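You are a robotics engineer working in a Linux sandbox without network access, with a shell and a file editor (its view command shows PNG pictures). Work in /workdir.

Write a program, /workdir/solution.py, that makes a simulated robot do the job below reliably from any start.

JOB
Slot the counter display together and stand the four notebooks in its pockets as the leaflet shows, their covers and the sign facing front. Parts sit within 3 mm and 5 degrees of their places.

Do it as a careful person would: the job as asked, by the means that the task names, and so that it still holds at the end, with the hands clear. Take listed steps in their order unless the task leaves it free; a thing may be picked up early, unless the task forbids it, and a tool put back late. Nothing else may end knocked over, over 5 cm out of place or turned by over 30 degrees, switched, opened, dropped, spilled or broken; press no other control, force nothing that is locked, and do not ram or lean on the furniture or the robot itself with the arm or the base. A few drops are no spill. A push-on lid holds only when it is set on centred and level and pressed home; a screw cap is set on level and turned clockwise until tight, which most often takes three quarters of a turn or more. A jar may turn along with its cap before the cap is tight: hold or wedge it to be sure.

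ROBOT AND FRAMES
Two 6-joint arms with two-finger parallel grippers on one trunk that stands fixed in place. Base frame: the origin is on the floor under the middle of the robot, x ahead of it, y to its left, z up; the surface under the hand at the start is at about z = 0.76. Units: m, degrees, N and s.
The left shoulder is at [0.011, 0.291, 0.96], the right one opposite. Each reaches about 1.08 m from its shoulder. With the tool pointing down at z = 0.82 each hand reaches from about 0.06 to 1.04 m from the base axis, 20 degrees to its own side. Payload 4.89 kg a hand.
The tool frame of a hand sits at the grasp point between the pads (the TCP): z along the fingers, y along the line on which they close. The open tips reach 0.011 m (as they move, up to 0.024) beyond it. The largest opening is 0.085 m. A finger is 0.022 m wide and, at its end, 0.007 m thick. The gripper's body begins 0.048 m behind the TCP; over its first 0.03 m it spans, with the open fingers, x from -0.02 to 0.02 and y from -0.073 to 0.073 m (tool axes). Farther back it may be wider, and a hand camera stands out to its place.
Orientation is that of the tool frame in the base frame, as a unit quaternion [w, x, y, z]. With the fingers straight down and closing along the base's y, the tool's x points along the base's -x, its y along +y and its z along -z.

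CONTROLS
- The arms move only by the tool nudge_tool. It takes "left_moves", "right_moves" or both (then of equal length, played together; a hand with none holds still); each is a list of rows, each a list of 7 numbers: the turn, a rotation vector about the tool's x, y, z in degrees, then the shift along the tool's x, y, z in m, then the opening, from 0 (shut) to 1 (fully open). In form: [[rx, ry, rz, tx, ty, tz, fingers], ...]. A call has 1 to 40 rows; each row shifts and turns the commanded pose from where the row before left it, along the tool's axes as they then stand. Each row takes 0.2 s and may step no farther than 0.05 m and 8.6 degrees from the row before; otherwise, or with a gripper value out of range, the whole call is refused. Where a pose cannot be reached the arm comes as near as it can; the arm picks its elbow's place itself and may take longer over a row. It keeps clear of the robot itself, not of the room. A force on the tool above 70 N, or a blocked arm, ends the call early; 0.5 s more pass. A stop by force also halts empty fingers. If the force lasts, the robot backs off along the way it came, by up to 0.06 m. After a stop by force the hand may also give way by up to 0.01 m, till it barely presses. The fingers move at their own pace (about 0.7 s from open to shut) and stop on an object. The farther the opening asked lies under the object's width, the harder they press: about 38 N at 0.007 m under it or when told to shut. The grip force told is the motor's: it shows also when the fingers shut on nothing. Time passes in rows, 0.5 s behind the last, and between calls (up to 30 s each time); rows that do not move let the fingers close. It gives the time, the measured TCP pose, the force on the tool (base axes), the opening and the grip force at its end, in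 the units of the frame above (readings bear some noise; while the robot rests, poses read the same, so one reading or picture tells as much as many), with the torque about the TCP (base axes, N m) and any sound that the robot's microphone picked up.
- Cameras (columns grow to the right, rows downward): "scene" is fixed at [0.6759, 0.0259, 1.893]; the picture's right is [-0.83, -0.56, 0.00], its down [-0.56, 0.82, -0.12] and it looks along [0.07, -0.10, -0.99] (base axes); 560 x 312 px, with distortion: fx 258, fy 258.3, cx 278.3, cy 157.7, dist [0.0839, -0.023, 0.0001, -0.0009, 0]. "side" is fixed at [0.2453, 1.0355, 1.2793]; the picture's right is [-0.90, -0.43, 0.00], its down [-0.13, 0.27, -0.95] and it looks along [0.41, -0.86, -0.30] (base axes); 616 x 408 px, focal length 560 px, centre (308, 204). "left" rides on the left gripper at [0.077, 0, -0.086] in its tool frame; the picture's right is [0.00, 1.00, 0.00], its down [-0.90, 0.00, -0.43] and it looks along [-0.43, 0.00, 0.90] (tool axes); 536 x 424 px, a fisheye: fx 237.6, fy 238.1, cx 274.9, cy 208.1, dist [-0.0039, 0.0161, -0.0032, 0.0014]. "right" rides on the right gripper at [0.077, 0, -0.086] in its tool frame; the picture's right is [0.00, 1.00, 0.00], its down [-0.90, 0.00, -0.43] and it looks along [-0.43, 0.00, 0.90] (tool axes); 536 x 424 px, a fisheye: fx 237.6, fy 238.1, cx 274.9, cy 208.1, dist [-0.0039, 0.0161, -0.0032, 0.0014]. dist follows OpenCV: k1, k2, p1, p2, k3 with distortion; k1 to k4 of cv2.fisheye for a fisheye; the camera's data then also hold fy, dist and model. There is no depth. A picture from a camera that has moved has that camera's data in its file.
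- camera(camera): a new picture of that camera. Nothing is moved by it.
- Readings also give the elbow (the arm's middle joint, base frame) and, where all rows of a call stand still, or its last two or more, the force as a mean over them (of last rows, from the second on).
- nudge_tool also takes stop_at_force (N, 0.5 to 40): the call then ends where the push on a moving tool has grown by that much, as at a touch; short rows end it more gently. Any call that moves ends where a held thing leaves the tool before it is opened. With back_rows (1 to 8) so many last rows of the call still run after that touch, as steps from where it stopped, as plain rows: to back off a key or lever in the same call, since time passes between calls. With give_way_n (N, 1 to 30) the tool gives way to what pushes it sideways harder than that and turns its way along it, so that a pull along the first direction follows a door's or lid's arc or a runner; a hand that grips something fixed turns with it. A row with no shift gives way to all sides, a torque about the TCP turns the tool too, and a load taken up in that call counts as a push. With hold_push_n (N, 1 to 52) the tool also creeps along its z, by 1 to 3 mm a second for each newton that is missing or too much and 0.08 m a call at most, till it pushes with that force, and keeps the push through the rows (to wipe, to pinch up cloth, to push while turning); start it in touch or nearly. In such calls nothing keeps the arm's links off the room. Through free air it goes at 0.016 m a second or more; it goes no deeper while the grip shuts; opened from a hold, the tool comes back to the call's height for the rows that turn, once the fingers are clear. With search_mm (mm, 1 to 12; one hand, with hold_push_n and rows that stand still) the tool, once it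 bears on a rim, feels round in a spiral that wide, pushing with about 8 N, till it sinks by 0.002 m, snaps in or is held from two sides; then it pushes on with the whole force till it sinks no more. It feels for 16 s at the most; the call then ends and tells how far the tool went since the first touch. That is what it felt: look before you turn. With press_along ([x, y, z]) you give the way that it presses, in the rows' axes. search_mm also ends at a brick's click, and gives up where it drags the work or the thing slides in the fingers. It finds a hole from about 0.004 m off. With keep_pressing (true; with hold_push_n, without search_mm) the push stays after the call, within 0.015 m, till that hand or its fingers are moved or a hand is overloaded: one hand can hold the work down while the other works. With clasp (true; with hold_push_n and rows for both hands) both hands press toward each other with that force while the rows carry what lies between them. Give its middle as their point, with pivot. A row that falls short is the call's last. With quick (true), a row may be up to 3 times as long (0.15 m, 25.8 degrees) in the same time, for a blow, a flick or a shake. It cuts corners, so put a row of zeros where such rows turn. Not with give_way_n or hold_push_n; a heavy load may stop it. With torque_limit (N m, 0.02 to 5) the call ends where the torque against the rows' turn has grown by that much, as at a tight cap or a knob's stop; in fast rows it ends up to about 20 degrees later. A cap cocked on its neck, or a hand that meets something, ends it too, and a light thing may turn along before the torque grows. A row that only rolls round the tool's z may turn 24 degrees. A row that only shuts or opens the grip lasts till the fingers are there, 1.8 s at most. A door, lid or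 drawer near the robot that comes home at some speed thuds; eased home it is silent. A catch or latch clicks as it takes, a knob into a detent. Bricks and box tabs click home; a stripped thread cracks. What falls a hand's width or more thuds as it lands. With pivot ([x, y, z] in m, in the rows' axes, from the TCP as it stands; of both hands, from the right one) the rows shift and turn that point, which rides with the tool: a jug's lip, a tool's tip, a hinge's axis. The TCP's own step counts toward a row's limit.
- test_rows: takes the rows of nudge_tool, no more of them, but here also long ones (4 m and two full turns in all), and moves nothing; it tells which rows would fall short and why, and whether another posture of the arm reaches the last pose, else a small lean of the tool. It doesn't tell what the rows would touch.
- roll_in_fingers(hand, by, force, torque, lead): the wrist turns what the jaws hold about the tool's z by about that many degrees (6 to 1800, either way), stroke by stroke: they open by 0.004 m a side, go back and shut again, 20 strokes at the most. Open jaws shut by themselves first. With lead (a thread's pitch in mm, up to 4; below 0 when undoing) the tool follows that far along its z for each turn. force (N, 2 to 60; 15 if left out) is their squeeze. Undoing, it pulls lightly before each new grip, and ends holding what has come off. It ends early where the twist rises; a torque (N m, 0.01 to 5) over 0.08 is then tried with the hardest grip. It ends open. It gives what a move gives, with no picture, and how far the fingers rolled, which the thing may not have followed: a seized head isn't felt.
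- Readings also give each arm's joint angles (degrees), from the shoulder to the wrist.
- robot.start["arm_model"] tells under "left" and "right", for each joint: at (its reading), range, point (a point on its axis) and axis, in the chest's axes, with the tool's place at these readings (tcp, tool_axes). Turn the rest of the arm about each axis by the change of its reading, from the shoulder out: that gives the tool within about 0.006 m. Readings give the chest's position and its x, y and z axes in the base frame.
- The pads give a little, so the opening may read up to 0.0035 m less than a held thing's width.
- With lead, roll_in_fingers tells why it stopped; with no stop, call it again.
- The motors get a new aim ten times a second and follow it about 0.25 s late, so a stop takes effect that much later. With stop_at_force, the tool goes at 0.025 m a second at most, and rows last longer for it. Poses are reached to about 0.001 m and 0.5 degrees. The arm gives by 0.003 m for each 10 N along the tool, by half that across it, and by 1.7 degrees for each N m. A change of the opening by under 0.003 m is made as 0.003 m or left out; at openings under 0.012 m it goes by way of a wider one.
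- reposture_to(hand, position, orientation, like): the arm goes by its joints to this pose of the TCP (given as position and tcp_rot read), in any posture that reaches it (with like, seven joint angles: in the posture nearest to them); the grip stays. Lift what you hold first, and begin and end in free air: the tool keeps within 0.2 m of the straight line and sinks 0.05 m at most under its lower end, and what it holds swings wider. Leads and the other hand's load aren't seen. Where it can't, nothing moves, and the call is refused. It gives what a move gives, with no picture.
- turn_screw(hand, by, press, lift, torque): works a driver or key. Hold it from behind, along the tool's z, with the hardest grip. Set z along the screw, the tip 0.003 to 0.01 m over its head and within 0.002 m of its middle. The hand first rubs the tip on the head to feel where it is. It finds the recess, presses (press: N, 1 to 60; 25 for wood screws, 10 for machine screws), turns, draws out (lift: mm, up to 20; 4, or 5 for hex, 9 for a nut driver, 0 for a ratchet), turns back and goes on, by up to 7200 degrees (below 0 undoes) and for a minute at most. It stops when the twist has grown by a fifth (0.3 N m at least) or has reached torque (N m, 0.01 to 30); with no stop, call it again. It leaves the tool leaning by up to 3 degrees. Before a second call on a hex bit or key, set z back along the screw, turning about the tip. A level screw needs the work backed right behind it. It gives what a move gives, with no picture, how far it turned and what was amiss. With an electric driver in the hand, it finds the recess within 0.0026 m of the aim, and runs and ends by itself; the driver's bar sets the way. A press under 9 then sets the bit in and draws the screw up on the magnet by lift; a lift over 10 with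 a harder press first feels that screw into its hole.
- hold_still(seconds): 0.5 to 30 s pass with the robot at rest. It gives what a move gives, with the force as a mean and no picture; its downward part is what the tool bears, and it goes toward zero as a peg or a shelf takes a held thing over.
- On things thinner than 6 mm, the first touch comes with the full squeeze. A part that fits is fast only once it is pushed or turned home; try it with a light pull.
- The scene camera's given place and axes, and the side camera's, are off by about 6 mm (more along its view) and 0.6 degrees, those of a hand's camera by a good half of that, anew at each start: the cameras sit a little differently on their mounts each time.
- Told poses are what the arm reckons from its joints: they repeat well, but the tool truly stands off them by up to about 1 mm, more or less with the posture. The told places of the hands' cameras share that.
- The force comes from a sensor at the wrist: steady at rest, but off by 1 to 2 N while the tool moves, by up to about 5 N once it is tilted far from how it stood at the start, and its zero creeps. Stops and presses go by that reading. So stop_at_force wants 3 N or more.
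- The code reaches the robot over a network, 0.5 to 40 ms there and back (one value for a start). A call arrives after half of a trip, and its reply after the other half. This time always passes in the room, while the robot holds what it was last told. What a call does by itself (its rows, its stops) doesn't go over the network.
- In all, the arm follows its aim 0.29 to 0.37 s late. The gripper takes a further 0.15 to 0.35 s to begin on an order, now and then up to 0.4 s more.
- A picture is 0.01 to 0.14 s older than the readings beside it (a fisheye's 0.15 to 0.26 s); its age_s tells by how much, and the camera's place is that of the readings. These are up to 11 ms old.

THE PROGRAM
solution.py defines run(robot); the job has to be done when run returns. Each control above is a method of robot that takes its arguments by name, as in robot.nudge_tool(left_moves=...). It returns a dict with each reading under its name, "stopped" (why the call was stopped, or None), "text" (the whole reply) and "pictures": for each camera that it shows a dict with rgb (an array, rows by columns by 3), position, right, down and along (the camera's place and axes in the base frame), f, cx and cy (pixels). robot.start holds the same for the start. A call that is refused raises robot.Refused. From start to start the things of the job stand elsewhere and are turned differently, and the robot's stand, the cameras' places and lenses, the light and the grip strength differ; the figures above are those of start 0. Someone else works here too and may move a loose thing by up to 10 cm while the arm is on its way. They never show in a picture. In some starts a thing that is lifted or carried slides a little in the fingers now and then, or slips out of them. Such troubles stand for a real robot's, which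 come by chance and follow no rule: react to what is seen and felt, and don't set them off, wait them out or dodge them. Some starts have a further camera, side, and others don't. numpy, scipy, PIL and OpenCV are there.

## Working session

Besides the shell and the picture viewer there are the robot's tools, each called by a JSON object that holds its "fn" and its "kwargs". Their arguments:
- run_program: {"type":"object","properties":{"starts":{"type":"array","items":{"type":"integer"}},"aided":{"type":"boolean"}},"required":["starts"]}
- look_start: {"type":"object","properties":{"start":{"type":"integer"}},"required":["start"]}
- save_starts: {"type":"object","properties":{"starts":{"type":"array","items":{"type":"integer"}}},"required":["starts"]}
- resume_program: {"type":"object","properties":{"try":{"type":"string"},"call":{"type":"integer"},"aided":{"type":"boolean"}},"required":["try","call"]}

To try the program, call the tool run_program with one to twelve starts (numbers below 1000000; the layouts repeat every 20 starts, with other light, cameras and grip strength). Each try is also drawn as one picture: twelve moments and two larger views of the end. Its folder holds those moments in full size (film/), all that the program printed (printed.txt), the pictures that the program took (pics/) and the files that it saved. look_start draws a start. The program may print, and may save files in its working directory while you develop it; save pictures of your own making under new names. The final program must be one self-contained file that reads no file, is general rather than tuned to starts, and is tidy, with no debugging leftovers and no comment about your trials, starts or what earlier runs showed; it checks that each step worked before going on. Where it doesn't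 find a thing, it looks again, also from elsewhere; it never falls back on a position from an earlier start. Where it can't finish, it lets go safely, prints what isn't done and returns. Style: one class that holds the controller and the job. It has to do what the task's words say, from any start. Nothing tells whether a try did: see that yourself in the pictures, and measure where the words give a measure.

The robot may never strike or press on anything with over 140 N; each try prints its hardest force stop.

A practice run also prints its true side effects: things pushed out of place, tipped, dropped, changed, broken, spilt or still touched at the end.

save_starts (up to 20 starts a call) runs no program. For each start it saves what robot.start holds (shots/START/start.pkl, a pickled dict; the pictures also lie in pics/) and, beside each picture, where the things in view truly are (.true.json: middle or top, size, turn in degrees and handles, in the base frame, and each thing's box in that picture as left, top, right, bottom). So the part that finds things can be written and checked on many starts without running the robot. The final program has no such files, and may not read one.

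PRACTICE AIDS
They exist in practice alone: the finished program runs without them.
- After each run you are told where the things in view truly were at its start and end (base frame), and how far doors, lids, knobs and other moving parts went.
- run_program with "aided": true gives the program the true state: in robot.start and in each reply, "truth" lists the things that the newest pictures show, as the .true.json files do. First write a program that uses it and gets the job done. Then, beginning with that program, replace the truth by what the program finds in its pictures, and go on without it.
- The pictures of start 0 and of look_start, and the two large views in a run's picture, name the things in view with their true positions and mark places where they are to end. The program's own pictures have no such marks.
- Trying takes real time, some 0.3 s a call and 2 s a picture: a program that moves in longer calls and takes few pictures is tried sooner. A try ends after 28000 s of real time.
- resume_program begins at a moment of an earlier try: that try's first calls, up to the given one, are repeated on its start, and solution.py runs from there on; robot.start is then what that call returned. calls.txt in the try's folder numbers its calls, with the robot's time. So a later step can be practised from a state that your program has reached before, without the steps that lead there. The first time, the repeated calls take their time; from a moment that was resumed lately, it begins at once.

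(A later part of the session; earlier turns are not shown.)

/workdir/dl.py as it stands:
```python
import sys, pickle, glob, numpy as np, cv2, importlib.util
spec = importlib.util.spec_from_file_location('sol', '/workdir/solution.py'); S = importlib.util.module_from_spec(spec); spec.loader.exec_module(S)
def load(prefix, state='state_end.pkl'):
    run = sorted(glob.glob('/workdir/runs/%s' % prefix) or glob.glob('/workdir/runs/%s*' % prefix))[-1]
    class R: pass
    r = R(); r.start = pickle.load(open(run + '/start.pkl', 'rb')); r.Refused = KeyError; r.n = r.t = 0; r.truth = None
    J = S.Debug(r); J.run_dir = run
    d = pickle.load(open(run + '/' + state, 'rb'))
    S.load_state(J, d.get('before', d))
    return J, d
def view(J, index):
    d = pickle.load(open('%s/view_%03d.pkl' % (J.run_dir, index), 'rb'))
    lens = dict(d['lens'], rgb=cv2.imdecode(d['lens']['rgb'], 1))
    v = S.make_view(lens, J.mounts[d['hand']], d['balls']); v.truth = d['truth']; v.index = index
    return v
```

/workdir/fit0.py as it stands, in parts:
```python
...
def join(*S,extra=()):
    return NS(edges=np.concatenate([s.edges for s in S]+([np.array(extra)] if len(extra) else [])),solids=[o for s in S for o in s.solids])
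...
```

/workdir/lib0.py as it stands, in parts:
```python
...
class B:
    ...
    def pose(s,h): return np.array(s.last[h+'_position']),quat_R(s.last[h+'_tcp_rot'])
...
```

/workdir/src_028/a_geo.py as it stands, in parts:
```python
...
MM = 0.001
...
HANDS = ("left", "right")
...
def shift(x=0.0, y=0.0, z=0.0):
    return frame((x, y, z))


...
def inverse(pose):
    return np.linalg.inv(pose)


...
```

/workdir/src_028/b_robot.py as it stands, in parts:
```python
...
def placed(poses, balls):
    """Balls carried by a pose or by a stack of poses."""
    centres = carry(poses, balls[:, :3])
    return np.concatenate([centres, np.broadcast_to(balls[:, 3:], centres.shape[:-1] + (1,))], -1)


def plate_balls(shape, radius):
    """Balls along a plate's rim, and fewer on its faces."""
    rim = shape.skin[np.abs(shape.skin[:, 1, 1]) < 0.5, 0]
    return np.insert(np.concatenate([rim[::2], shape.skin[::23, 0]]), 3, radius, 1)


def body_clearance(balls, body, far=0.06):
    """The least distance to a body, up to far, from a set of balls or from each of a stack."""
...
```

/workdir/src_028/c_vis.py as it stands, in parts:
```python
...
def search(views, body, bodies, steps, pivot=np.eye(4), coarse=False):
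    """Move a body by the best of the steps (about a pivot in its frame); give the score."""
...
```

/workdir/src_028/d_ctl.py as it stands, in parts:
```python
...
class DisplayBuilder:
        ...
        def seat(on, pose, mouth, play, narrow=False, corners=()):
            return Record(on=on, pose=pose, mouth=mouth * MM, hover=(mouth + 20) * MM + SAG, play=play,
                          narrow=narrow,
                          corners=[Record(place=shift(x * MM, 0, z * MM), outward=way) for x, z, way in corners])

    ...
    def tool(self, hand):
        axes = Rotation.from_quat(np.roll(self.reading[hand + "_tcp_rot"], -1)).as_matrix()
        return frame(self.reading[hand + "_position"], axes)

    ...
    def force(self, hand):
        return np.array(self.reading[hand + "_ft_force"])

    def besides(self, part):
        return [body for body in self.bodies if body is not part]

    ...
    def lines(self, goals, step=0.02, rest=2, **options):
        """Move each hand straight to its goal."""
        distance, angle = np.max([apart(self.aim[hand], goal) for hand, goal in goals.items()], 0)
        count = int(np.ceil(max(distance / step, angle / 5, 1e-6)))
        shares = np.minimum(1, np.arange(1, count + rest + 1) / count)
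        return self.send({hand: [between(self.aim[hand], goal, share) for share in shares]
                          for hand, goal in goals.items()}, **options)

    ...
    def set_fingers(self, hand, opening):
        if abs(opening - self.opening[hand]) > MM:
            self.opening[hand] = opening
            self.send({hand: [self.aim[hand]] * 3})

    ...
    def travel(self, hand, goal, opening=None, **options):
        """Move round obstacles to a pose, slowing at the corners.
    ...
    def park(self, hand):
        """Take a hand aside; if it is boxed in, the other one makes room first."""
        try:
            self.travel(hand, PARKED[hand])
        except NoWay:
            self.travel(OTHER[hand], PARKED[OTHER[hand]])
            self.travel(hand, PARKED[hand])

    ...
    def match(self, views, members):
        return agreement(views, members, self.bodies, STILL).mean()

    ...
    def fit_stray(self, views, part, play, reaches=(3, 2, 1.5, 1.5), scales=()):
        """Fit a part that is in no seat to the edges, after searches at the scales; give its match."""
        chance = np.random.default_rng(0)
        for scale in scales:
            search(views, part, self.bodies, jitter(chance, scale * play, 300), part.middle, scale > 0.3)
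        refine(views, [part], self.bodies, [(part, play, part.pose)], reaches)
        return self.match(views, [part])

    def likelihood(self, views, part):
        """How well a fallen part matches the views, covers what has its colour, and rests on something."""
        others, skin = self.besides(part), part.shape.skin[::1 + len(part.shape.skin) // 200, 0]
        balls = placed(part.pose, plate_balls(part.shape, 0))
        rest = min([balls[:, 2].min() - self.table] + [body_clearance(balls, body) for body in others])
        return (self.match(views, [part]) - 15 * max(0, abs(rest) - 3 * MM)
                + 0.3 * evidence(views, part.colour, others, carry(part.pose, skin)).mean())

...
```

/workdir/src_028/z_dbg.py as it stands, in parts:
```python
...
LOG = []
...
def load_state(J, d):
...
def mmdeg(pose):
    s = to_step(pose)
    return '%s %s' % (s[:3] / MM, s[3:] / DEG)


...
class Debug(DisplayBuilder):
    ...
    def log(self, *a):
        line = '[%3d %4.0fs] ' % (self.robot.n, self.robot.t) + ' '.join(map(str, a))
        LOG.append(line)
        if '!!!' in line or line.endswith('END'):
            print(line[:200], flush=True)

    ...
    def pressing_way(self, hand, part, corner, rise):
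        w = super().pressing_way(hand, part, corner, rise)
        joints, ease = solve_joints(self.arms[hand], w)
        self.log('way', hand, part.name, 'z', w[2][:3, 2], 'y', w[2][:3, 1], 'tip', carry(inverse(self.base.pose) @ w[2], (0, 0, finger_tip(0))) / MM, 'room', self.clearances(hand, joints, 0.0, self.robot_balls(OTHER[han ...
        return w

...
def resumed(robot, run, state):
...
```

```bash
cd /workdir && cat > t_stats.py <<'E'
import glob,re,sys,numpy as np
pat=sys.argv[1:] or ['02']
names=['left cheek','middle cheek','right cheek','low panel','medium panel','tall panel','sign','green notebook','red notebook','purple notebook','orange notebook']
for d in sorted(sum([glob.glob('/workdir/runs/%s*/log.txt'%p) for p in pat],[])):
    L=open(d).read()
    row=[];worst=0
    for n in names:
        m=re.search(r'final %s \[(.*?)\] tilt (\S+)'%n,L)
        if not m: break
        v=np.array(m[1].split(),float); worst=max(worst,np.linalg.norm(v))
        row.append('%4.1f,%4.1f,%4.1f t%s'%(*v,m[2]) if np.abs(v).max()<9 else '      ---       ')
    else:
        print(d.split('/')[-2].ljust(12),'%5.1f'%worst,'|'.join(row))
E
python3 t_stats.py 017 018 019 02
```

```text
017_start10    5.5  1.0,-0.0, 0.0 t0| 1.0, 0.0, 0.0 t1| 1.0, 0.0, 0.0 t1| 0.0, 0.0, 0.5 t2| 1.0, 0.0,-0.0 t2| 1.0, 0.0, 0.5 t2| 1.0, 1.0, 0.5 t0| 0.2, 0.5, 0.0 t0| 4.2, 0.5, 0.0 t5| 4.2, 1.5, 0.0 t3| 5.2, 1.5, 0.0 t3
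017_start13  450.7  0.0, 0.0, 0.0 t0|      ---       |      ---       |      ---       |      ---       |      ---       |      ---       |      ---       |      ---       |      ---       |      ---       
017_start14    5.8  1.0,-0.0, 0.0 t1| 1.0, 0.0, 0.0 t0| 1.0, 0.0, 0.0 t0| 1.0, 0.0, 0.5 t2| 1.0, 0.0,-0.0 t2| 1.0, 0.0, 0.5 t2| 1.0, 0.0, 0.5 t0| 4.2,-0.5, 0.0 t4| 4.2,-1.5, 0.0 t4| 5.2,-0.5, 0.0 t3| 5.2, 2.5, 0.0 t3
017_start15    5.3  0.2, 0.0, 0.0 t1| 1.0, 0.0, 0.0 t1| 1.8,-0.0, 0.0 t1| 1.0,-0.6, 0.5 t2| 1.0,-0.3,-0.0 t1| 1.0, 0.0, 0.5 t2| 2.0, 0.5, 0.5 t1| 1.1, 0.1, 0.0 t0| 3.4,-0.9, 0.0 t5| 5.2, 1.4, 0.0 t3| 4.3, 2.4, 0.0 t3
017_start16    4.5  0.0,-0.0, 0.0 t0| 0.0, 0.0, 0.0 t0| 0.0, 0.0, 0.0 t0| 0.0, 0.0, 0.5 t2| 0.0, 0.0,-0.0 t2| 0.0, 0.0, 0.5 t2| 0.0, 0.0, 0.5 t0| 3.2, 0.5, 0.0 t4| 3.2,-2.5, 0.0 t5| 4.2,-0.5, 0.0 t4| 4.2, 1.5, 0.0 t4
017_start4     4.5  1.0,-0.0, 0.0 t1| 1.0, 0.0, 0.0 t0| 1.0, 0.0, 0.0 t0| 1.0, 0.0, 0.5 t2| 1.0, 0.0,-0.0 t1| 1.0, 0.0, 0.5 t1| 1.0, 0.0, 0.5 t0| 1.2, 0.5, 0.0 t0|-0.8,-0.5, 0.0 t0| 4.2, 0.5, 0.0 t3| 4.2, 1.5, 0.0 t3
017_start6     5.8  1.0, 1.0, 0.0 t1| 1.0, 1.0, 0.0 t1| 1.0, 1.0, 0.0 t1| 1.0, 1.0, 0.5 t2| 1.0, 1.0,-0.0 t1| 1.0, 1.0, 0.5 t2| 1.0, 1.0, 0.5 t0| 0.2, 0.5, 0.0 t0|-0.8, 0.5, 0.0 t1| 4.2, 1.5, 0.0 t2| 5.2, 2.5, 0.0 t3
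017_start7     4.5  1.0, 0.0, 0.0 t1| 1.0, 0.0, 0.0 t1| 0.0, 0.0, 0.0 t1| 0.0, 0.0, 0.5 t2| 1.0, 0.0,-0.0 t2| 1.0, 0.0, 0.5 t1| 2.0, 0.0, 0.5 t1| 0.2, 1.5, 0.0 t0| 4.2, 0.5, 0.0 t5| 4.2, 1.5, 0.0 t3| 4.2, 1.5, 0.0 t3
019_start4   414.3 -0.8,-2.4, 0.0 t3| 0.0,-1.0, 0.0 t1| 0.8,-1.6, 1.0 t1|-0.2,-1.3, 0.5 t1|      ---       |      ---       |      ---       |      ---       |      ---       |      ---       |      ---       
020_start17  408.2  0.0, 0.0, 0.0 t0| 0.0, 1.0, 0.0 t1| 0.0, 0.0, 0.0 t0| 0.0, 0.0, 0.5 t0|      ---       |      ---       |      ---       |      ---       |      ---       |      ---       |      ---       
020_start18    2.5  0.0,-1.0, 0.0 t2| 0.0, 0.0, 0.0 t1| 0.0, 0.0, 0.0 t1| 0.0, 0.0, 0.5 t2| 0.0, 0.0,-0.0 t1| 0.0, 0.0, 0.5 t0|-0.0, 0.0, 0.5 t0|-0.8, 0.5, 0.0 t0| 0.2,-1.5, 0.0 t0| 0.2,-2.5, 0.0 t0|-0.8,-0.5, 0.0 t0
020_start19  438.5       ---       |      ---       |      ---       |      ---       |      ---       |      ---       |      ---       |      ---       |      ---       |      ---       |      ---       
020_start4   421.2  0.0,-0.0, 0.0 t0| 0.0, 1.0, 0.0 t1| 0.0, 1.0, 0.0 t2| 0.0, 1.0, 1.5 t1|      ---       |      ---       |      ---       |      ---       |      ---       |      ---       |      ---       
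020_start6     2.8  0.0,-1.0, 0.0 t1| 0.0,-1.0, 0.0 t1| 1.0,-1.0, 0.0 t1| 0.0,-1.0, 0.5 t1| 0.0,-1.0,-0.0 t2| 0.0,-1.0, 0.5 t1| 0.0,-1.0, 0.5 t0| 2.2,-1.5, 0.0 t0| 1.2,-1.5, 0.0 t0|-0.8,-0.5, 0.0 t0| 1.2,-2.5, 0.0 t0
020_start7     2.8  0.0,-1.0, 0.0 t2| 0.0,-1.0, 0.0 t1| 0.0,-1.0, 0.0 t1| 0.0, 0.0, 0.5 t1| 0.0, 0.0,-0.0 t1| 0.0, 0.0, 0.5 t0| 0.0, 0.0, 0.5 t0| 0.2, 0.5, 0.0 t0| 1.2,-2.5, 0.0 t0| 0.2,-0.5, 0.0 t0| 1.2,-0.5, 0.0 t0
024_start1     1.5  0.0,-1.0, 0.0 t2| 0.0, 0.0, 0.0 t1| 0.0,-1.0, 0.0 t1| 0.0, 0.0, 0.5 t1| 0.0, 0.0,-0.0 t0| 0.0, 0.0, 0.5 t1| 0.0,-1.0, 0.5 t0|-0.8,-0.5, 0.0 t0| 0.2, 0.5, 0.0 t0| 0.2, 1.5, 0.0 t0|-0.8, 0.5, 0.0 t0
024_start11  469.8  0.0,-0.0, 0.0 t0| 1.0, 0.0, 1.0 t1|      ---       |      ---       |      ---       |      ---       |      ---       |      ---       |      ---       |      ---       |      ---       
024_start13  353.2  0.0,-1.0, 0.0 t1| 0.0, 0.0, 0.0 t1| 0.0, 0.0, 0.0 t0| 0.0, 0.0, 0.5 t2| 0.0, 0.0,-0.0 t2| 0.0, 0.0, 0.5 t1|      ---       | 3.2, 0.5, 0.0 t5|      ---       |      ---       |      ---       
024_start19    2.3  0.0,-1.0, 0.0 t1| 0.0, 0.0, 0.0 t0| 0.0,-1.0, 0.0 t1| 0.0, 0.0, 0.5 t1| 0.0,-1.0,-0.0 t1| 0.0,-1.0, 0.5 t1|-0.0,-1.0, 0.5 t0| 1.2, 0.5, 0.0 t0| 2.2, 0.5, 0.0 t0| 0.2, 0.5, 0.0 t0| 0.2, 0.5, 0.0 t0
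024_start3   372.7 -1.0,-0.0, 0.0 t0| 0.0, 0.0, 0.0 t0| 1.0, 0.0, 0.0 t0| 0.0, 0.0, 0.5 t0| 0.0, 0.0, 1.0 t1| 0.0, 0.0, 0.5 t1|      ---       | 1.2,-0.5, 0.0 t0|      ---       |      ---       |      ---       
028_start21    1.5  0.0,-1.0, 0.0 t2| 1.0,-1.0, 0.0 t1| 1.0,-1.0, 0.0 t1| 1.0, 0.0, 0.5 t1| 1.0, 0.0, 1.0 t1| 1.0,-1.0, 0.5 t1| 1.0,-1.0, 0.5 t0| 1.2,-0.5, 0.0 t0| 0.2, 0.5, 0.0 t0| 1.2, 0.5, 0.0 t0|-0.8,-0.5, 0.0 t0
028_start23    2.1 -0.8,-2.0, 0.0 t2| 0.0,-1.0, 0.0 t2| 0.8,-1.0, 0.0 t2|-0.0,-0.6, 0.5 t1|-1.0,-1.3,-0.0 t0| 0.0,-1.0, 1.5 t1| 0.0,-1.5, 0.5 t1|-0.8,-0.9, 0.0 t0|-1.6,-0.9, 0.0 t0|-1.9,-0.7, 0.0 t0|-0.7,-1.6, 0.0 t0
028_start24    2.6  0.0,-1.0, 0.0 t1| 0.0,-1.0, 0.0 t1| 0.0,-1.0, 0.0 t1| 0.0, 0.0, 0.5 t2| 0.0, 0.0,-0.0 t0| 0.0,-1.0, 0.5 t0|-0.0,-1.0, 0.5 t0|-0.8,-2.5, 0.0 t0|-0.8,-0.5, 0.0 t0| 0.2, 0.5, 0.0 t0|-0.8, 0.5, 0.0 t0
028_start37  417.9       ---       | 0.0, 0.0, 0.0 t1|-0.4, 1.9, 0.0 t3|      ---       |      ---       |      ---       |      ---       |      ---       |      ---       |      ---       |      ---       
```

```bash
cd /workdir && cat > x25.py <<'E'
def show(J, word):
    J.robot.camera(camera='scene')
    T = J.robot.truth
    B = [t for t in T if t['name'] == 'display base'] or [J.robot.known['display base']]
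    c = np.array(B[0]['centre'])
    J.log('!!!', word, 'base', np.round(c*1000), '|'.join('%s %s t%s %s' % (t['name'].split()[0][:4], [round(v * 1000) for v in (t['centre'] - c * (1, 1, 0))], t.get('tilt'), [round(v * 1000) for v in t['foot_top_z']][1]) for t in T if ('cheek' in t['name'] or 'panel' in t['name']) and 'holder' not in t['name'] and np.linalg.norm(t['centre'] - c) < 0.15))


def run(robot):
    J = resumed(robot, '028_start37', 'state_270.pkl')
    try:
        part = J.panels[2]
        part.on = J.base
        J.robot.known['display base'] = dict(name='display base', centre=[0.7, 0.12, 0.785], yaw=-90)
        show(J, 'start')
        rise, before, over, tools = 0.018, {}, {}, {}
        for hand, corner in zip(HANDS, part.seat.corners):
            before[hand], over[hand], tools[hand] = J.pressing_way(hand, part, corner, rise)
            J.set_fingers(hand, 0.0)
            J.travel(hand, before[hand])
        J.lines(over, 0.005, stop_at_force=5)
        for dl, dr, y in STEPS:
            goals = {'left': shift(0, y * MM, -dl * MM) @ tools['left'], 'right': shift(0, y * MM, -dr * MM) @ tools['right']}
            if not J.lines(goals, 0.003, stop_at_force=40):
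                J.aim.update(goals)
            J.log('!!! press', dl, dr, y, *['%s %.1f d %s F %s' % (h, (inverse(t) @ J.tool(h))[2, 3] / t[2, 2] / MM, (J.tool(h) - t)[:2, 3] / MM, J.force(h)) for h, t in tools.items()])
        J.lines(over, 0.005, 0)
        J.lines(before, 0.01)
        for hand in HANDS:
            J.park(hand)
        show(J, 'end')
    except Exception:
        J.log('!!!', traceback.format_exc())
    open('log.txt', 'w').write('\n'.join(LOG) + '\n')

STEPS = ((9, 9, 0), (9, 9, 2), (9, 9, 4), (15, 9, 4), (15, 9, 6), (12, 12, 2))
E
sed -i 's/print(line\[:200\], flush=True)/print(line[:330], flush=True)/' src/z_dbg.py; python3 build.py x25.py
```

```text
2525 lines
```

{"fn": "resume_program", "kwargs": {"try": "028_start37", "call": 270, "aided": true}}

```text
start 37: the program ran to its end; ended at 729 s after 17 calls; force stops 0; side effects: none; picture: runs/029_start37/film.png
truly, at the start (base frame, m): plywood cheek middle [0.662, -0.049, 0.816], turned -96.0 degrees; plywood cheek middle [0.658, -0.089, 0.816], turned -96.0 degrees; plywood cheek middle [0.654, -0.129, 0.816], turned -96.0 degrees; low cross panel middle [0.544, 0.441, 0.795], turned -114.0 degrees; medium cross panel middle [0.59, 0.421, 0.808], turned -114.0 degrees; tall cross panel middle [0.636, 0.401, 0.82], turned -114.0 degrees; display sign middle [0.679, 0.382, 0.881], turned -114.0 degrees; green display notebook middle [0.625, -0.229, 0.841], turned -102.0 degrees; purple display notebook middle [0.674, -0.24, 0.841], turned -102.0 degrees; red display notebook middle [0.723, -0.251, 0.841], turned -102.0 degrees; orange display notebook middle [0.772, -0.262, 0.841], turned -102.0 degrees; notebook holder middle [0.699, -0.245, 0.781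], turned -102.0 degrees; cheek holder middle [0.658, -0.089, 0.773], turned -96.0 degrees; panel holder middle [0.613, 0.411, 0.775], turned -114.0 degrees; display base middle [0.7, 0.12, 0.785], turned -90.0 degrees
truly, at the end (base frame, m): plywood cheek middle [0.7, 0.222, 0.812], turned -90.0 degrees; plywood cheek middle [0.7, 0.119, 0.812], turned -90.0 degrees; plywood cheek middle [0.7, 0.016, 0.812], turned -90.0 degrees; low cross panel middle [0.668, 0.12, 0.811], turned -90.0 degrees; medium cross panel middle [0.684, 0.12, 0.823], turned -90.0 degrees; tall cross panel middle [0.7, 0.12, 0.833], turned -90.0 degrees; display sign middle [0.543, 0.44, 0.88], turned -114.0 degrees; green display notebook middle [0.625, -0.229, 0.841], turned -102.0 degrees; purple display notebook middle [0.674, -0.24, 0.841], turned -102.0 degrees; red display notebook middle [0.723, -0.251, 0.841], turned -102.0 degrees; orange display notebook middle [0.772, -0.262, 0.841], turned -102.0 degrees; panel holder middle [0.612, 0.411, 0.775], turned -114.0 degrees; notebook holder middle [0.699, -0.245, 0.781], turned -102.0 degrees
[271    0s] !!! start base [700. 120. 785.] plyw [0, 101, 812] t2 860|plyw [0, -1, 812] t2 860|plyw [0, -104, 812] t2 860|low [-32, -1, 809] t1 837|medi [-16, -1, 821] t1 862|tall [0, -2, 834] t1 888
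[276  708s] !!! press 9 9 0 left 1.5 d [0.77 0.12] F [-2.8 -0.7 20.3] right -0.9 d [0.04 0.23] F [-2.1  0.3 13.7]
[277  709s] !!! press 9 9 2 left -0.5 d [0.57 1.62] F [-1.3 -2.4 15.5] right -1.2 d [0.34 1.63] F [-1.1 -2.  14.3]
[278  710s] !!! press 9 9 4 left -0.5 d [0.77 1.82] F [-3.1 -6.  16.2] right -1.2 d [0.54 1.73] F [-1.4 -7.2 15. ]
[279  712s] !!! press 15 9 4 left -0.7 d [0.77 1.92] F [-4.1 -5.4 28.2] right -1.2 d [0.54 1.83] F [-0.4 -7.1 14.7]
[280  713s] !!! press 15 9 6 left -0.7 d [1.07 2.32] F [ -3.9 -10.   28.5] right -1.0 d [0.54 2.13] F [  0.2 -11.1  15.1]
[281  715s] !!! press 12 12 2 left -0.6 d [1.17 2.12] F [-1.3 -1.  22. ] right -1.1 d [0.54 1.93] F [-1.  -2.7 19.6]
[287  729s] !!! end base [700. 120. 785.] plyw [0, 102, 812] t1 860|plyw [0, -1, 812] t1 860|plyw [0, -104, 812] t1 860|low [-32, 0, 811] t2 841|medi [-16, 0, 823] t2 865|tall [0, 0, 833] t1 885
```

```bash
cd /workdir && cat t_hunt.py; sed -n 1,400p src/c_vis.py
```

```text
from dl import *
import os,time
exec(open('devlib.py').read().split('def mosaic')[1].join(['def mosaic','']))
ims=[];faces=[]
for f in sorted(sum([glob.glob('runs/%s*/case_*_trace.pkl'%a) if ':' not in a else glob.glob('runs/%s*/case_%03d_trace.pkl'%(a.split(':')[0],int(a.split(':')[1]))) for a in sys.argv[1:]],[])):
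    run,c=f.split('/')[1:]
    J,d=load(run,c); part=[p for p in J.parts if p.name==d['body']][0]
    J.bodies=[b for b in J.bodies if b is not part]
    if not any(b is J.leaflet for b in J.bodies):
        W=[view(J,i) for i in range(1,15)]; J.bodies.append(J.leaflet); S.DisplayBuilder.find(J,W[:2]+W[3:5]+W[9:11],J.leaflet,S.carry(J.base.pose,(0.2,0,0))); S.DisplayBuilder.locate(J,W[2:],J.leaflet)
        d['before']=S.dump_state(J); pickle.dump(d,open(f,'wb'))
    V=[view(J,i) for i in d['views']]; t=time.time()
    ok=S.DisplayBuilder.hunt(J,V,part,np.r_[d['spot'][:2],J.table]); t=time.time()-t
    J.robot.truth=sum([v.truth or [] for v in V],[])
    print(run,c[5:8],part.name,ok,S.agreement(V,[part],J.bodies,S.STILL)[:,0],'sup %.2f'%part.support,'print %.2f'%S.print_match(V,part,J.bodies),'lik %.2f'%J.likelihood(V,part),'normal',part.pose[:3,1],J.versus(part),'%.0fs'%t,flush=True)
    for v in V[:4]:
        im=v.lens['rgb'][...,::-1].copy(); px=S.seen_edges(v,part,J.bodies)[1]
        c=S.project(v.lens,S.carry(S.inverse(S.eye_of(v))@part.pose,(part.shape.low+part.shape.high)/2))
        M=np.array([[1.5,0,135-1.5*c[0]],[0,1.5,135-1.5*c[1]]]); im=cv2.warpAffine(im,M,(270,270))
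        for u in px@M[:,:2].T+M[:,2]: cv2.circle(im,tuple(np.round(u).astype(int)),0,(0,0,255) if part.colour!='red' else (255,255,0))
        u=S.project(v.lens,S.carry(S.inverse(S.eye_of(v))@part.pose,(part.shape.low[0],0,0)))@M[:,:2].T+M[:,2]; cv2.circle(im,tuple(np.round(u).astype(int)),4,(255,0,255))
        ims.append(im)
    if part.shape.prints:
        v=V[0]; side=np.sign((S.eye_of(v)[:3,3]-part.pose[:3,3])@part.pose[:3,1]); k=part.shape.high[2]/500
        xs=np.arange(-200,200)*k; zs=np.arange(520,-20,-1)*k
        P=np.stack(np.broadcast_arrays(xs[None],side*part.shape.high[1],zs[:,None]),-1)
        uv=S.project(v.lens,S.carry(S.inverse(S.eye_of(v))@part.pose,P)).astype(np.float32)
        im=cv2.remap(v.lens['rgb'][...,::-1].copy(),uv[...,0],uv[...,1],cv2.INTER_CUBIC)
        for p in part.shape.prints:
            if p[0,1]*side>0: cv2.rectangle(im,(int(200+p[0,0]/k),int(520-p[0,2]/k)),(int(200+p[-1,0]/k),int(520-p[-1,2]/k)),(0,255,255))
        faces.append(im)
cv2.imwrite('v/show.png',mosaic(ims,8))
if faces: cv2.imwrite('v/faces.png',mosaic(faces,5))


# ---------------------------------------------------------------- pictures

def project(lens, points):
    """Pixels of points given in the axes of a fisheye camera."""
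    radius = np.hypot(points[..., 0], points[..., 1]) + 1e-12
    angle = np.arctan2(radius, points[..., 2])
    square, k = angle * angle, lens["dist"]
    scale = angle * (1 + square * (k[0] + square * (k[1] + square * (k[2] + square * k[3])))) / radius
    return np.stack([lens["f"] * points[..., 0] * scale + lens["cx"],
                     lens["fy"] * points[..., 1] * scale + lens["cy"]], -1)


def in_picture(lens, pixels):
    rows, columns = lens["rgb"].shape[:2]
    x, y = pixels[..., 0], pixels[..., 1]
    return ((x > 4) & (x < columns - 5) & (y > 4) & (y < rows - 5)
            & (np.hypot(x - lens["cx"], y - lens["cy"]) < 1.07 * lens["f"]))


def hidden(eye, points, bodies, balls):
    """Which points the bodies or the balls hide from the eye."""
    covered = np.zeros(len(points), bool)
    for body in bodies:
        local = inverse(body.pose)
        start = carry(local, eye)
        rays = carry(local, points) - start
        rays[np.abs(rays) < 1e-9] = 1e-9
        for block in body.shape.solids:
            near, far = (block.low + CELL - start) / rays, (block.high - CELL - start) / rays
            enter = np.maximum(np.minimum(near, far).max(1), 0)
            leave = np.minimum(np.maximum(near, far).min(1), 1)
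            hit = np.nonzero(enter < leave)[0]
            if block.field is not None and len(hit):
                along = enter[hit, None] + (leave - enter)[hit, None] * np.linspace(0, 1, 24)
                depth = outline_distance(block, start[0] + along * rays[hit, :1],
                                         start[2] + along * rays[hit, 2:])
                hit = hit[(depth < -1.5 * CELL).any(1)]
            covered[hit] = True
    centres, radii = balls[:, :3] - eye, balls[:, 3]
    square = np.sum(centres ** 2, 1) - radii ** 2
    centres, square = centres[square > 0], square[square > 0]
    free = np.nonzero(~covered)[0]
    lengths = np.linalg.norm(points[free] - eye, axis=1)
    along = unit(points[free] - eye) @ centres.T
    covered[free] = ((along > np.sqrt(square)) & (along < lengths[:, None])).any(1)
    return covered


# Hue (degrees) and saturation ranges after white balance.
TINTS = {"wood": (33, 15, 0.26, 0.68), "orange": (30, 14, 0.68, 1.1), "blue": (229, 20, 0.24, 1.1),
         "green": (126, 30, 0.24, 1.1), "purple": (317, 18, 0.32, 1.1), "red": (355, 14, 0.45, 1.1),
         "white": (0, 200, -0.1, 0.23)}
BINS = 8
GAMMA = 1.3


def warmth(balanced, pale):
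    """How clearly each pixel is warmer than the pale pixels far around it, from 0 to 1."""
    red, green, blue = cv2.split(cv2.GaussianBlur(balanced, (0, 0), 1.3))
    level = np.clip(128 + 1000 * (red - blue) / (green + 0.01), 0, 255)
    neutral = 255 * (np.indices(pale[::8, ::8].shape).sum(0) % 2)
    usual = cv2.medianBlur(np.where(pale[::8, ::8], level[::8, ::8], neutral).astype(np.uint8), 27)
    return np.clip((level - cv2.resize(np.clip(usual, 90, 145), level.shape[::-1]) - 13) / 20, 0, 1)


def tint_maps(rgb):
    """How well each pixel matches each of the kit's colours."""
    smooth = cv2.GaussianBlur(rgb.astype(np.float32), (0, 0), 0.6)
    _, saturation, value = cv2.split(cv2.cvtColor(smooth, cv2.COLOR_RGB2HSV))
    pale = (saturation < 0.25) & (value < 248)
    pale &= value >= 0.7 * np.percentile(value[pale], 95)
    white = np.median(smooth[pale], 0)
    hue, saturation, value = cv2.split(cv2.cvtColor(smooth / white, cv2.COLOR_RGB2HSV))
    maps = {}
    for name, (centre, width, least, most) in TINTS.items():
        off = np.abs((hue - centre + 180) % 360 - 180)
        floor = 0.35 if least < 0 else 0.12
        terms = ((width - off) / 6, (saturation - least) / 0.08, (most - saturation) / 0.08,
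                 (value - floor) / 0.1)
        maps[name] = np.prod([np.clip(0.5 + term, 0, 1) for term in terms], 0)
    maps["cream"] = maps["white"] * warmth(smooth / white, maps["white"] > 0.8)
    maps["any"] = np.full_like(value, 0.5)
    return maps


def ridge_maps(rgb):
    """Edge strength from 0 to 1 for each direction: sharp, and widened for coarse searches."""
    smooth = cv2.GaussianBlur(rgb.astype(np.float32), (0, 0), 0.7)
    gx, gy = (cv2.Sobel(smooth, cv2.CV_32F, *order) / 8 for order in ((1, 0), (0, 1)))
    total = np.sqrt(np.sum(gx * gx + gy * gy, 2)) + 1e-6
    sharp = []
    for angle in np.arange(BINS) * np.pi / BINS:
        across = np.linalg.norm(gx * np.float32(np.cos(angle)) + gy * np.float32(np.sin(angle)), axis=2)
        sharp.append(total ** 2 / (total ** 2 + 60) * (across / total) ** 6)
    wide = [cv2.GaussianBlur(cv2.dilate(layer, np.ones((3, 3))), (0, 0), 1.5) for layer in sharp]
    return np.stack(sharp), np.stack(wide)


def camera_pose(picture):
    u, _, v = np.linalg.svd(np.array([picture[key] for key in ("right", "down", "along")]).T)
    return frame(picture["position"], u @ v)


def make_view(picture, mount, balls):
    tints = tint_maps(picture["rgb"])
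    return Record(lens=picture, told=camera_pose(picture), mount=mount, slack=np.eye(4), balls=balls,
                  image=picture["rgb"].astype(np.float32), names=list(tints),
                  tints=np.stack(list(tints.values())), ridges=ridge_maps(picture["rgb"]))


def eye_of(view):
    return view.told @ view.mount.pose @ view.slack


def family(body, bodies):
    return [body] + [other for other in bodies if other.on is body]


def relocate(body, pose, bodies):
    """Put a body, with all that stands on it, at a pose."""
    change = pose @ inverse(body.pose)
    for member in family(body, bodies):
        member.pose = change @ member.pose


def seen_edges(view, body, bodies, limit=None):
    """Visible edge samples of a body: points, pixels, normals in the picture, and weights."""
    edges = body.shape.edges
    edges = edges[::1 + len(edges) // limit] if limit else edges
    eye = eye_of(view)
    points = carry(body.pose, edges[:, 0])
    way, first, second = (edges[:, i] @ body.pose[:3, :3].T for i in (1, 2, 3))
    toward = unit(eye[:3, 3] - points)
    facing = np.stack([np.sum(first * toward, 1), np.sum(second * toward, 1)])
    outline = facing.min(0) < 0
    pixels = project(view.lens, carry(inverse(eye), points))
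    along = project(view.lens, carry(inverse(eye), points + MM * way)) - pixels
    length = np.linalg.norm(along, axis=1)
    distinct = facing[1] > -0.3 if body.shape.two_tone else outline | (facing.min(0) > 0.35)
    keep = (facing.max(0) > 0) & distinct & (length > 0.2) & in_picture(view.lens, pixels)
    keep[keep] = ~hidden(eye[:3, 3], points[keep], bodies, view.balls)
    normals = unit(along)[:, ::-1] * (1, -1)
    weights = np.where(outline | body.shape.two_tone, 1.0, 0.5) * np.minimum(length, 1.5)
    return points[keep], pixels[keep], normals[keep], weights[keep]


def vagueness(view, body, bodies):
    """How uncertain a view would leave the place of a plate's foot within its plane (mm a pixel)."""
    points, pixels, normals, weights = seen_edges(view, body, bodies)
    steps = np.diag(spread(1, 1))[[0, 2, 4]]
    changes = inverse(eye_of(view)) @ body.pose @ to_pose(steps) @ inverse(body.pose)
    slopes = np.sum((project(view.lens, carry(changes, points)) - pixels) * normals, 2)
    return np.sqrt(np.trace(inverse((slopes * weights) @ slopes.T + 0.1 * np.eye(3))))


def seen_skin(view, body, bodies, limit):
    """Visible samples of a body's faces, with their colours and how squarely they show."""
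    eye = eye_of(view)
    points = carry(body.pose, body.shape.skin[:, 0])
    normals = body.shape.skin[:, 1] @ body.pose[:3, :3].T
    facing = np.sum(normals * unit(eye[:3, 3] - points), 1)
    keep = np.nonzero((facing > 0.05) & ((points[:, 2] > TABLE + 3 * MM) | (normals[:, 2] > 0.7)))[0]
    stride = max(1.0, len(keep) / limit)
    keep = np.random.default_rng(0).permutation(keep)[:limit]
    keep = keep[~hidden(eye[:3, 3], points[keep], bodies, view.balls)]
    keep = keep[in_picture(view.lens, project(view.lens, carry(inverse(eye), points[keep])))]
    return points[keep], body.shape.colours[keep], facing[keep] * stride


def look_up(view, maps, layers, points, changes):
    """Values of the maps at points, for each change of their pose."""
    pixels = project(view.lens, carry(inverse(eye_of(view)) @ changes, points))
    column = np.clip(pixels[..., 0] + 0.5, 0, maps.shape[2] - 1).astype(int)
    row = np.clip(pixels[..., 1] + 0.5, 0, maps.shape[1] - 1).astype(int)
    return maps[layers, row, column]


def agreement(views, members, bodies, changes, coarse=False):
    """How well colours and edges match, from 0 to 1, if the members are moved by each change."""
    sums = np.zeros((2, len(changes)))
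    totals = np.full((2, 1), 1e-6)
    limit = (500 if coarse else 1600) // len(members)
    for view in views:
        for body in members:
            points, colours, weights = seen_skin(view, body, bodies, limit // 2)
            layers = np.array([view.names.index(colour) for colour in colours], int)
            sums[0] += look_up(view, view.tints, layers, points, changes) @ weights
            totals[0] += weights.sum()
            points, _, normals, weights = seen_edges(view, body, bodies, limit)
            weights = weights * (1 + len(body.shape.edges) // limit)
            layers = np.round(np.arctan2(normals[:, 1], normals[:, 0]) / np.pi * BINS).astype(int)
            sums[1] += look_up(view, view.ridges[coarse], layers % BINS, points, changes) @ weights
            totals[1] += weights.sum()
    return sums / (totals + 10)


def search(views, body, bodies, steps, pivot=np.eye(4), coarse=False):
    """Move a body by the best of the steps (about a pivot in its frame); give the score."""
    centre = body.pose @ pivot
    changes = centre @ to_pose(steps) @ inverse(centre)
    scores = agreement(views, family(body, bodies), bodies, changes, coarse).mean(0)
    relocate(body, changes[scores.argmax()] @ body.pose, bodies)
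    return scores.max()


def match_edges(view, body, bodies, reach):
    """Edge samples of a body with the places where the picture shows them."""
    points, pixels, normals, weights = seen_edges(view, body, bodies)
    if not len(points):
        return points, pixels, normals, weights, 0.0
    offsets = around(reach + 1, 0.25)
    lines = pixels[:, None] + offsets[:, None] * normals[:, None]
    profile = 0
    for aside in (-1, 0, 1):
        where = (lines + aside * normals[:, None, ::-1] * (1, -1)).astype(np.float32)
        profile = profile + cv2.remap(view.image, where[..., 0], where[..., 1], cv2.INTER_CUBIC) / 3
    profile = 255 * (np.maximum(profile, 0) / 255) ** GAMMA
    slope = np.linalg.norm(profile[:, 4:] - profile[:, :-4], axis=2)
    offsets = offsets[2:-2]
    peaks = (slope[:, 1:-1] >= slope[:, :-2]) & (slope[:, 1:-1] > slope[:, 2:])
    merit = peaks * np.sqrt(slope[:, 1:-1]) * np.exp(-(offsets[1:-1] / reach) ** 2)
    best, rows = merit.argmax(1) + 1, np.arange(len(points))
    before, peak, after = (slope[rows, best + k] for k in (-1, 0, 1))
    found = offsets[best] + 0.125 * (before - after) / np.minimum(before - 2 * peak + after, -1e-6)
    strength = (merit.max(1) > 0) * peak ** 2 / (peak ** 2 + 100)
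    return points, pixels + found[:, None] * normals, normals, weights * strength, weights.sum()


def refine(views, measured, bodies, free, reaches=(3, 2, 1.5, 1.5)):
    """Fit poses to the edges of the measured bodies.

    free lists (thing, spread, expected pose): a thing is a body (its pose is relative to what
    it stands on), a view (its camera's slack) or a camera mount. Each measured body is given
    its support, the share of its visible edges that the pictures bear out."""
    column = {id(thing): 6 * i for i, (thing, _, _) in enumerate(free)}
    size = 6 * len(free)

    def rigid(gradient, points, pose):
        local, gradient = carry(inverse(pose), points), gradient @ pose[:3, :3]
        return np.hstack([gradient, np.cross(local, gradient)])

    def present(thing):
        if hasattr(thing, "slack"):
            return thing.slack
        return thing.pose if thing.on is None else inverse(thing.on.pose) @ thing.pose

    for reach in reaches:
        matches = []
        for view in views:
            for body in measured:
                points, *rest = match_edges(view, body, bodies, reach)
                matches.append((view, body, carry(inverse(body.pose), points), *rest))
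        for _ in range(3):
            normal, pull = np.zeros((size, size)), np.zeros(size)
            tally = {id(body): np.zeros(2) for body in measured}
            for view, body, local, found, normals, weights, total in matches:
                eye, points = eye_of(view), carry(body.pose, local)
                probes = carry(inverse(eye), points + 1e-5 * np.eye(4, 3, -1)[:, None])
                misses = np.sum((project(view.lens, probes) - found) * normals, 2)
                miss, gradient = misses[0], (misses[1:] - misses[0]).T / 1e-5
                jacobian = np.zeros((len(points), size))
                for thing, sign in ((body, 1), (body.on, 1), (view, -1), (view.mount, -1)):
                    if id(thing) in column:
                        at = column[id(thing)]
                        jacobian[:, at:at + 6] = sign * rigid(gradient, points,
                                                              thing.pose if sign > 0 else eye)
                trust = weights / (1 + (miss / (0.3 * reach)) ** 2)
                normal += jacobian.T @ (jacobian * trust[:, None])
                pull -= jacobian.T @ (miss * trust)
                tally[id(body)] += weights @ (np.abs(miss) < 0.8), total
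            for thing, sigma, expected in free:
                at = slice(column[id(thing)], column[id(thing)] + 6)
                normal[at, at] += np.diag(1 / sigma ** 2)
                pull[at] -= to_step(inverse(expected) @ present(thing)) / sigma ** 2
            for (thing, _, _), step in zip(free, np.linalg.solve(normal, pull).reshape(-1, 6)):
                if hasattr(thing, "slack"):
                    thing.slack = thing.slack @ to_pose(step)
                else:
                    relocate(thing, thing.pose @ to_pose(step), bodies)
    for body in measured:
        body.support = tally[id(body)][0] / (tally[id(body)][1] + 10)


FLAT_PLAY = spread((5, 1e-3, 5), (1e-3, 5, 1e-3))
FREE_PLAY = spread((5, 3, 5), (3, 5, 3))


def slides(aside, down, step, angle, angle_step):
    """Steps (mm, degrees) by which a held plate may have slid and turned in its plane."""
    return lattice(around(aside, step) * MM, [0], np.arange(-down, aside + 1, step) * MM,
                   [0], around(angle, angle_step) * DEG, [0])


SLIDES = ([], [slides(8, 40, 2, 6, 2), slides(3, 3, 1, 2, 0.5)],
          [slides(16, 40, 4, 28, 2), slides(4, 4, 1, 2, 0.5)],
          [slides(12, 36, 6, 120, 3), slides(6, 6, 1.5, 3, 0.5)])


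def jitter(chance, play, count):
    """Random steps, each along some of the six freedoms."""
    return chance.normal(0, play, (count, 6)) * (chance.random((count, 6)) < 0.6)


def evidence(views, colour, bodies, points):
    """How the views speak for (up to 1) or against a stray thing of a colour at each point.

    The colour tells little where a known body that has it as well lies behind the point."""
    alike = [Record(pose=body.pose, shape=Record(solids=[block])) for body in bodies
             for block in body.shape.solids if block.colour in (colour, "cream")]
    total, count = np.zeros(len(points)), np.zeros(len(points))
    for view in views:
        eye = eye_of(view)
        layer = view.names.index("cream" if colour == "white" else colour)
        tint = look_up(view, view.tints, layer, points, STILL)[0]
        seen = in_picture(view.lens, project(view.lens, carry(inverse(eye), points)))
        seen[seen] = ~hidden(eye[:3, 3], points[seen], bodies, view.balls)
        tinted = seen & (tint > 0.2)
        backed = np.zeros(len(points))
        for aside in np.r_[np.eye(2), -np.eye(2)] @ eye[:3, :2].T * 3 * MM:
            backed[tinted] += hidden(eye[:3, 3], 4 * (points[tinted] + aside) - 3 * eye[:3, 3], alike, NOWHERE)
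        total += seen * (np.where(backed > 0, 0.15, 1) * tint - (1 - tint))
        count += seen
    inside = np.min([body_clearance(np.insert(points, 3, 0, 1)[:, None], body) for body in bodies], 0) < -MM
    return np.where(inside, -1, total / np.maximum(count, 2.5))


def likely_poses(views, part, bodies, spot):
    """Distinct poses near a spot on the table in which a part fills what shows in its colour.

    Gives the pose and its play, for poses flat on the table and for others."""
    step, size = 7 * MM, np.array([87, 87, 42])
    corner = spot + (-0.3, -0.3, part.thickness / 2 - step)
    cells = lattice(*map(np.arange, size))
    inner = np.all((cells > 0) & (cells < size - 1), 1)
    points = corner + step * cells
    volume = np.full(len(cells), -1.0)
    volume[inner] = evidence(views, part.colour, bodies, points[inner])
    chance = np.random.default_rng(0)
    middle = part.middle[:3, 3]
    plate = chance.permutation(part.shape.skin[part.shape.skin[:, 1, 1] > 0.5, 0])[:120] * (1, 0, 1) - middle

    def rate(poses):
        index = np.clip(np.rint((carry(poses, plate) - corner) / step), 0, size - 1).astype(int)
        return volume.reshape(size)[tuple(np.moveaxis(index, -1, 0))].mean(1)

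    for play, number, count in ((FLAT_PLAY, 2000, 4), (FREE_PLAY, 6000, 8)):
        flat = play is FLAT_PLAY
        odds = (np.maximum(volume, 0) ** 2 + 1e-12) * ((cells[:, 2] == 1) | (not flat))
        yaws, spins, slopes, faces = chance.uniform(-1, 1, (4, number))
        slopes = np.where(faces > 0, 1, -1) * (np.pi / 2 if flat else np.arcsin(np.abs(slopes) ** 0.5))
        turns = Rotation.from_euler("ZXY", np.c_[np.pi * yaws, slopes, np.pi * spins]).as_rotvec()
        poses = to_pose(np.c_[points[chance.choice(len(points), number, p=odds / odds.sum())], turns])
        scores = rate(poses)
        for scale in np.geomspace(6, 0.5, 80):
            trials = poses @ to_pose(jitter(chance, scale * play, len(poses)))
            ratings = rate(trials)
            poses = np.where((ratings > scores)[:, None, None], trials, poses)
            best = np.argsort(-np.maximum(ratings, scores))[:int(0.97 * len(poses))]
            poses, scores = poses[best], np.maximum(ratings, scores)[best]
        while len(poses) and count:
            yield poses[0] @ frame(-middle), play
            distinct = np.linalg.norm(carry(poses, plate) - carry(poses[0], plate), axis=2).max(1) > 0.025
            poses, scores, count = poses[distinct], scores[distinct], count - 1


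def print_match(views, part, bodies):
    """How much more than a plain face the printed patches of a part differ from its colour."""
    total = 0.0
    for view in views:
        eye = eye_of(view)
        for patch in part.shape.prints:
            points = carry(part.pose, patch)
            facing = np.sign(patch[0, 1]) * unit(eye[:3, 3] - points) @ part.pose[:3, 1]
            seen = (facing > 0.2) & in_picture(view.lens, project(view.lens, carry(inverse(eye), points)))
            seen &= ~hidden(eye[:3, 3], points, bodies, view.balls)
            tint = look_up(view, view.tints, view.names.index(part.colour), points, STILL)[0]
            total += np.mean(seen * facing * (0.85 - tint))
    return total / len(views)
```

```bash
cd /workdir && cat > /tmp/h2.py <<'E'
from dl import *
import os
for run,c in (('028_start37','case_055_trace.pkl'),('028_start37','case_059_trace.pkl')):
    J,d=load(run,c); part=[p for p in J.parts if p.name==d['body']][0]
    J.bodies=[b for b in J.bodies if b is not part]+[part]
    V=[view(J,i) for i in d['views']]
    for play in (part.home.play*2,S.FREE_PLAY):
        part.pose=J.base.pose@part.home.pose
        m=J.fit_stray(V,part,play)
        print(S.mmdeg(S.inverse(J.base.pose@part.home.pose)@part.pose),'match %.2f'%m,'lik %.2f'%J.likelihood(V,part),part.support)
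    S.load_state(J,d['after'])
    print('chosen',S.mmdeg(S.inverse(J.base.pose@part.home.pose)@part.pose),J.match(V,[part]),J.likelihood(V,part))
    balls=S.placed(part.pose,S.plate_balls(part.shape,0))
    print([round(float(S.body_clearance(balls,b))*1000,1) for b in J.besides(part)])
E
python3 /tmp/h2.py; sed -n 1,125p src/b_robot.py
```

```text
[ 0.17 -0.06  1.  ] [-0.24  0.33 -0.22] match 0.84 lik 0.97 0.7897993649420749
[ 0.33 -0.43  1.37] [-0.35  0.49 -0.18] match 0.85 lik 0.98 0.7863349778289903
chosen [ 0.04 22.84  3.81] [12.45  0.55 -0.21] 0.8407058415334492 1.021500967088519
[2.7, 60.0, 37.3, 16.2, 60.0, 60.0, 60.0, 60.0, 60.0, 60.0, 43.3, -1.2, -1.5, -1.9, 60.0]
[0.41 0.93 0.98] [ 1.57  0.56 -0.14] match 0.85 lik 1.00 0.8569810508048171
[0.54 1.32 1.15] [ 1.82  0.68 -0.12] match 0.85 lik 1.01 0.8666860212199756
chosen [ 0.57 12.96  2.34] [ 8.37  0.72 -0.04] 0.864358054558193 1.0511916870440847
[1.0, 60.0, 31.8, 12.4, 60.0, 60.0, 60.0, 60.0, 60.0, 60.0, 38.0, -1.4, -2.0, -1.8, 60.0]


# ---------------------------------------------------------------- the robot's body

NOWHERE = np.array([[0.0, 0.0, -9.0, 0.0]])
LEVERS = np.array([0.8, 0.7, 0.5, 0.35, 0.3, 0.15])


def finger_tip(gap):
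    """How far the finger tips reach beyond the TCP at this opening."""
    return -0.033 + np.sqrt(0.0575 ** 2 - (gap / 2 - 0.0057) ** 2)


TIP_CORNERS = lattice((-0.011, 0.011), (-0.0075, 0.0075), [finger_tip(0)])


@lru_cache(maxsize=None)
def gripper_balls(gap):
    """The hand with its camera as balls (x, y, z, radius) in the tool frame."""
    tip, pad = finger_tip(gap), gap / 2
    knuckle = np.array([pad + 0.0075, tip - 0.0445])
    hinge = knuckle + (0.018, -0.0065)
    swing = 0.8 * (1 - gap / FULL_GAP) - 0.12
    crank = np.array([0.0306 + 0.0317 * np.cos(swing), -0.0835 + 0.0317 * np.sin(swing)])
    links = [((pad + 0.0037, tip - 0.0037), (pad + 0.0037, tip - 0.034), 0.011, 0.0042),
             ((pad + 0.007, tip - 0.011), knuckle + (0.005, 0), 0.0085, 0.005),
             (knuckle, hinge, 0.0135, 0.0075),
             ((0.0132, -0.0775), knuckle, 0.0195, 0.0068),
             (hinge, crank, 0.0135, 0.0075),
             ((0.0306, -0.0835), crank, 0.0135, 0.0095)]
    balls = []
    for start, end, half_width, radius in links:
        count = int(np.linalg.norm(np.subtract(end, start)) / (1.3 * radius)) + 2
        inner = half_width - 0.8 * radius
        for y, z in np.linspace(start, end, count):
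            for x in np.linspace(-inner, inner, int(2 * inner / (1.4 * radius)) + 2):
                balls += [(x, y, z, radius), (x, -y, z, radius)]
    balls += [(0.029 * np.cos(a), 0.029 * np.sin(a), -0.071, 0.012) for a in np.arange(16) * np.pi / 8]
    balls.append((0, 0, -0.085, 0.027))
    balls += [(0, 0, z, 0.042) for z in (-0.108, -0.125, -0.15)]
    balls += [(-0.03, 0, -0.125, 0.032), (0.055, 0, -0.115, 0.015), (0.086, 0, -0.104, 0.027)]
    return np.array(balls)


def arm_geometry(model, chest):
    """Joint axes and link sizes of an arm with three parallel joints between two others."""
    used = [i for i, axis in enumerate(model["axis"]) if np.linalg.norm(axis) > 0.5]
    points = carry(chest, np.array(model["point"])[used])
    axes = unit(np.array(model["axis"])[used] @ chest[:3, :3].T)
    u, _, v = np.linalg.svd(np.array(model["tool_axes"]).T)
    tool = chest @ frame(model["tcp"], u @ v)
    normal = axes[1]
    wrist = points[5] + tool[:3, 2] * ((points[4] - points[5]) @ tool[:3, 2])
    in_plane = np.eye(3) - np.outer(normal, normal)
    upper, lower = in_plane @ (points[2] - points[1]), in_plane @ (points[3] - points[2])
    return Record(used=used, points=points, axes=axes, tool=tool, upper=upper, lower=lower,
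                  at=np.array(model["at"])[used] * DEG, limits=np.array(model["range"])[used] * DEG,
                  wrist=wrist, hand=(tool[:3, 3] - wrist) @ tool[:3, 2],
                  offset=(wrist - points[0]) @ normal, knuckle=(wrist - points[3]) @ axes[4])


def forward(arm, joints):
    """Tool poses and the links' balls for a stack of joint angles."""
    pose = np.tile(np.eye(4), (len(joints), 1, 1))
    stages = []
    for i in range(6):
        step = to_pose(np.outer(joints[:, i] - arm.at[i], np.r_[0, 0, 0, arm.axes[i]]))
        step[:, :3, 3] = arm.points[i] - step[:, :3, :3] @ arm.points[i]
        pose = pose @ step
        stages.append(pose)
    point, normal, down = arm.points, arm.axes[1], arm.tool[:3, 2]
    outward = normal * np.sign(arm.offset)
    elbow = point[1] + arm.upper
    links = [(1, point[1], elbow, 7, 0.065), (2, elbow, point[2], 2, 0.07),
             (2, point[2], point[3], 8, 0.05),
             (2, point[3] - 0.03 * outward, point[4], 4, 0.052),
             (3, point[4] - 0.025 * np.sign(arm.knuckle) * arm.axes[4], arm.wrist, 4, 0.052),
             (4, arm.wrist - 0.025 * down, arm.wrist + 0.06 * down, 3, 0.052)]
    balls = [np.concatenate([carry(stages[stage], np.linspace(a, b, count)),
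                             np.full((len(joints), count, 1), radius)], 2)
             for stage, a, b, count, radius in links]
    return pose @ arm.tool, np.concatenate(balls, 1)


def angle_about(axis, first, second):
    along = np.sum(first * axis, -1) * np.sum(second * axis, -1)
    return np.arctan2(np.sum(np.cross(first, second) * axis, -1),
                      np.sum(first * second, -1) - along)


def spun(axis, angles, vectors):
    return Rotation.from_rotvec(axis * angles[:, None]).apply(vectors)


def solve_joints(arm, poses):
    """Joint angles (in the posture of the start) for a stack of tool poses, and their ease.

    The ease is the least distance, in degrees, from a joint's limit or a singular posture;
    it is negative where the pose is out of reach."""
    axes, down = arm.axes, poses[:, :3, 2]
    wrist = poses[:, :3, 3] - arm.hand * down

    def heading(place):
        offset = place - arm.points[0]
        radius = np.linalg.norm(np.cross(offset, axes[0]), axis=-1)
        side = np.sign(np.cross(axes[0], arm.lower) @ axes[1])
        return (angle_about(axes[0], arm.wrist - arm.points[0], offset)
                - side * np.arcsin(np.clip(arm.offset / radius, -1, 1)))

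    pan = heading(wrist) - heading(arm.wrist)
    wrist = spun(axes[0], -pan, wrist - arm.points[0]) + arm.points[0]
    down, across = spun(axes[0], -pan, down), spun(axes[0], -pan, poses[:, :3, 0])
    normal, down0 = axes[1], arm.tool[:3, 2]
    swivel = unit(np.cross(normal, down)) * np.sign(np.cross(normal, down0) @ axes[4])
    reach = wrist - arm.knuckle * swivel - arm.points[1]
    reach -= np.outer(reach @ normal, normal)
    a, b = np.linalg.norm(arm.upper), np.linalg.norm(arm.lower)
    cosine = (np.sum(reach ** 2, 1) - a * a - b * b) / (2 * a * b)
    bend0 = angle_about(axes[2], arm.upper, arm.lower)
    bend = np.sign(bend0) * np.arccos(np.clip(cosine, -1, 1)) - bend0
    lift = angle_about(normal, arm.upper + spun(axes[2], bend, arm.lower), reach)
    pitch = angle_about(normal, axes[4], swivel)
    nod = (pitch - lift - bend * (axes[2] @ normal)) * (axes[3] @ normal)
    down, across = spun(normal, -pitch, down), spun(normal, -pitch, across)
    wag = angle_about(axes[4], down0, down)
```

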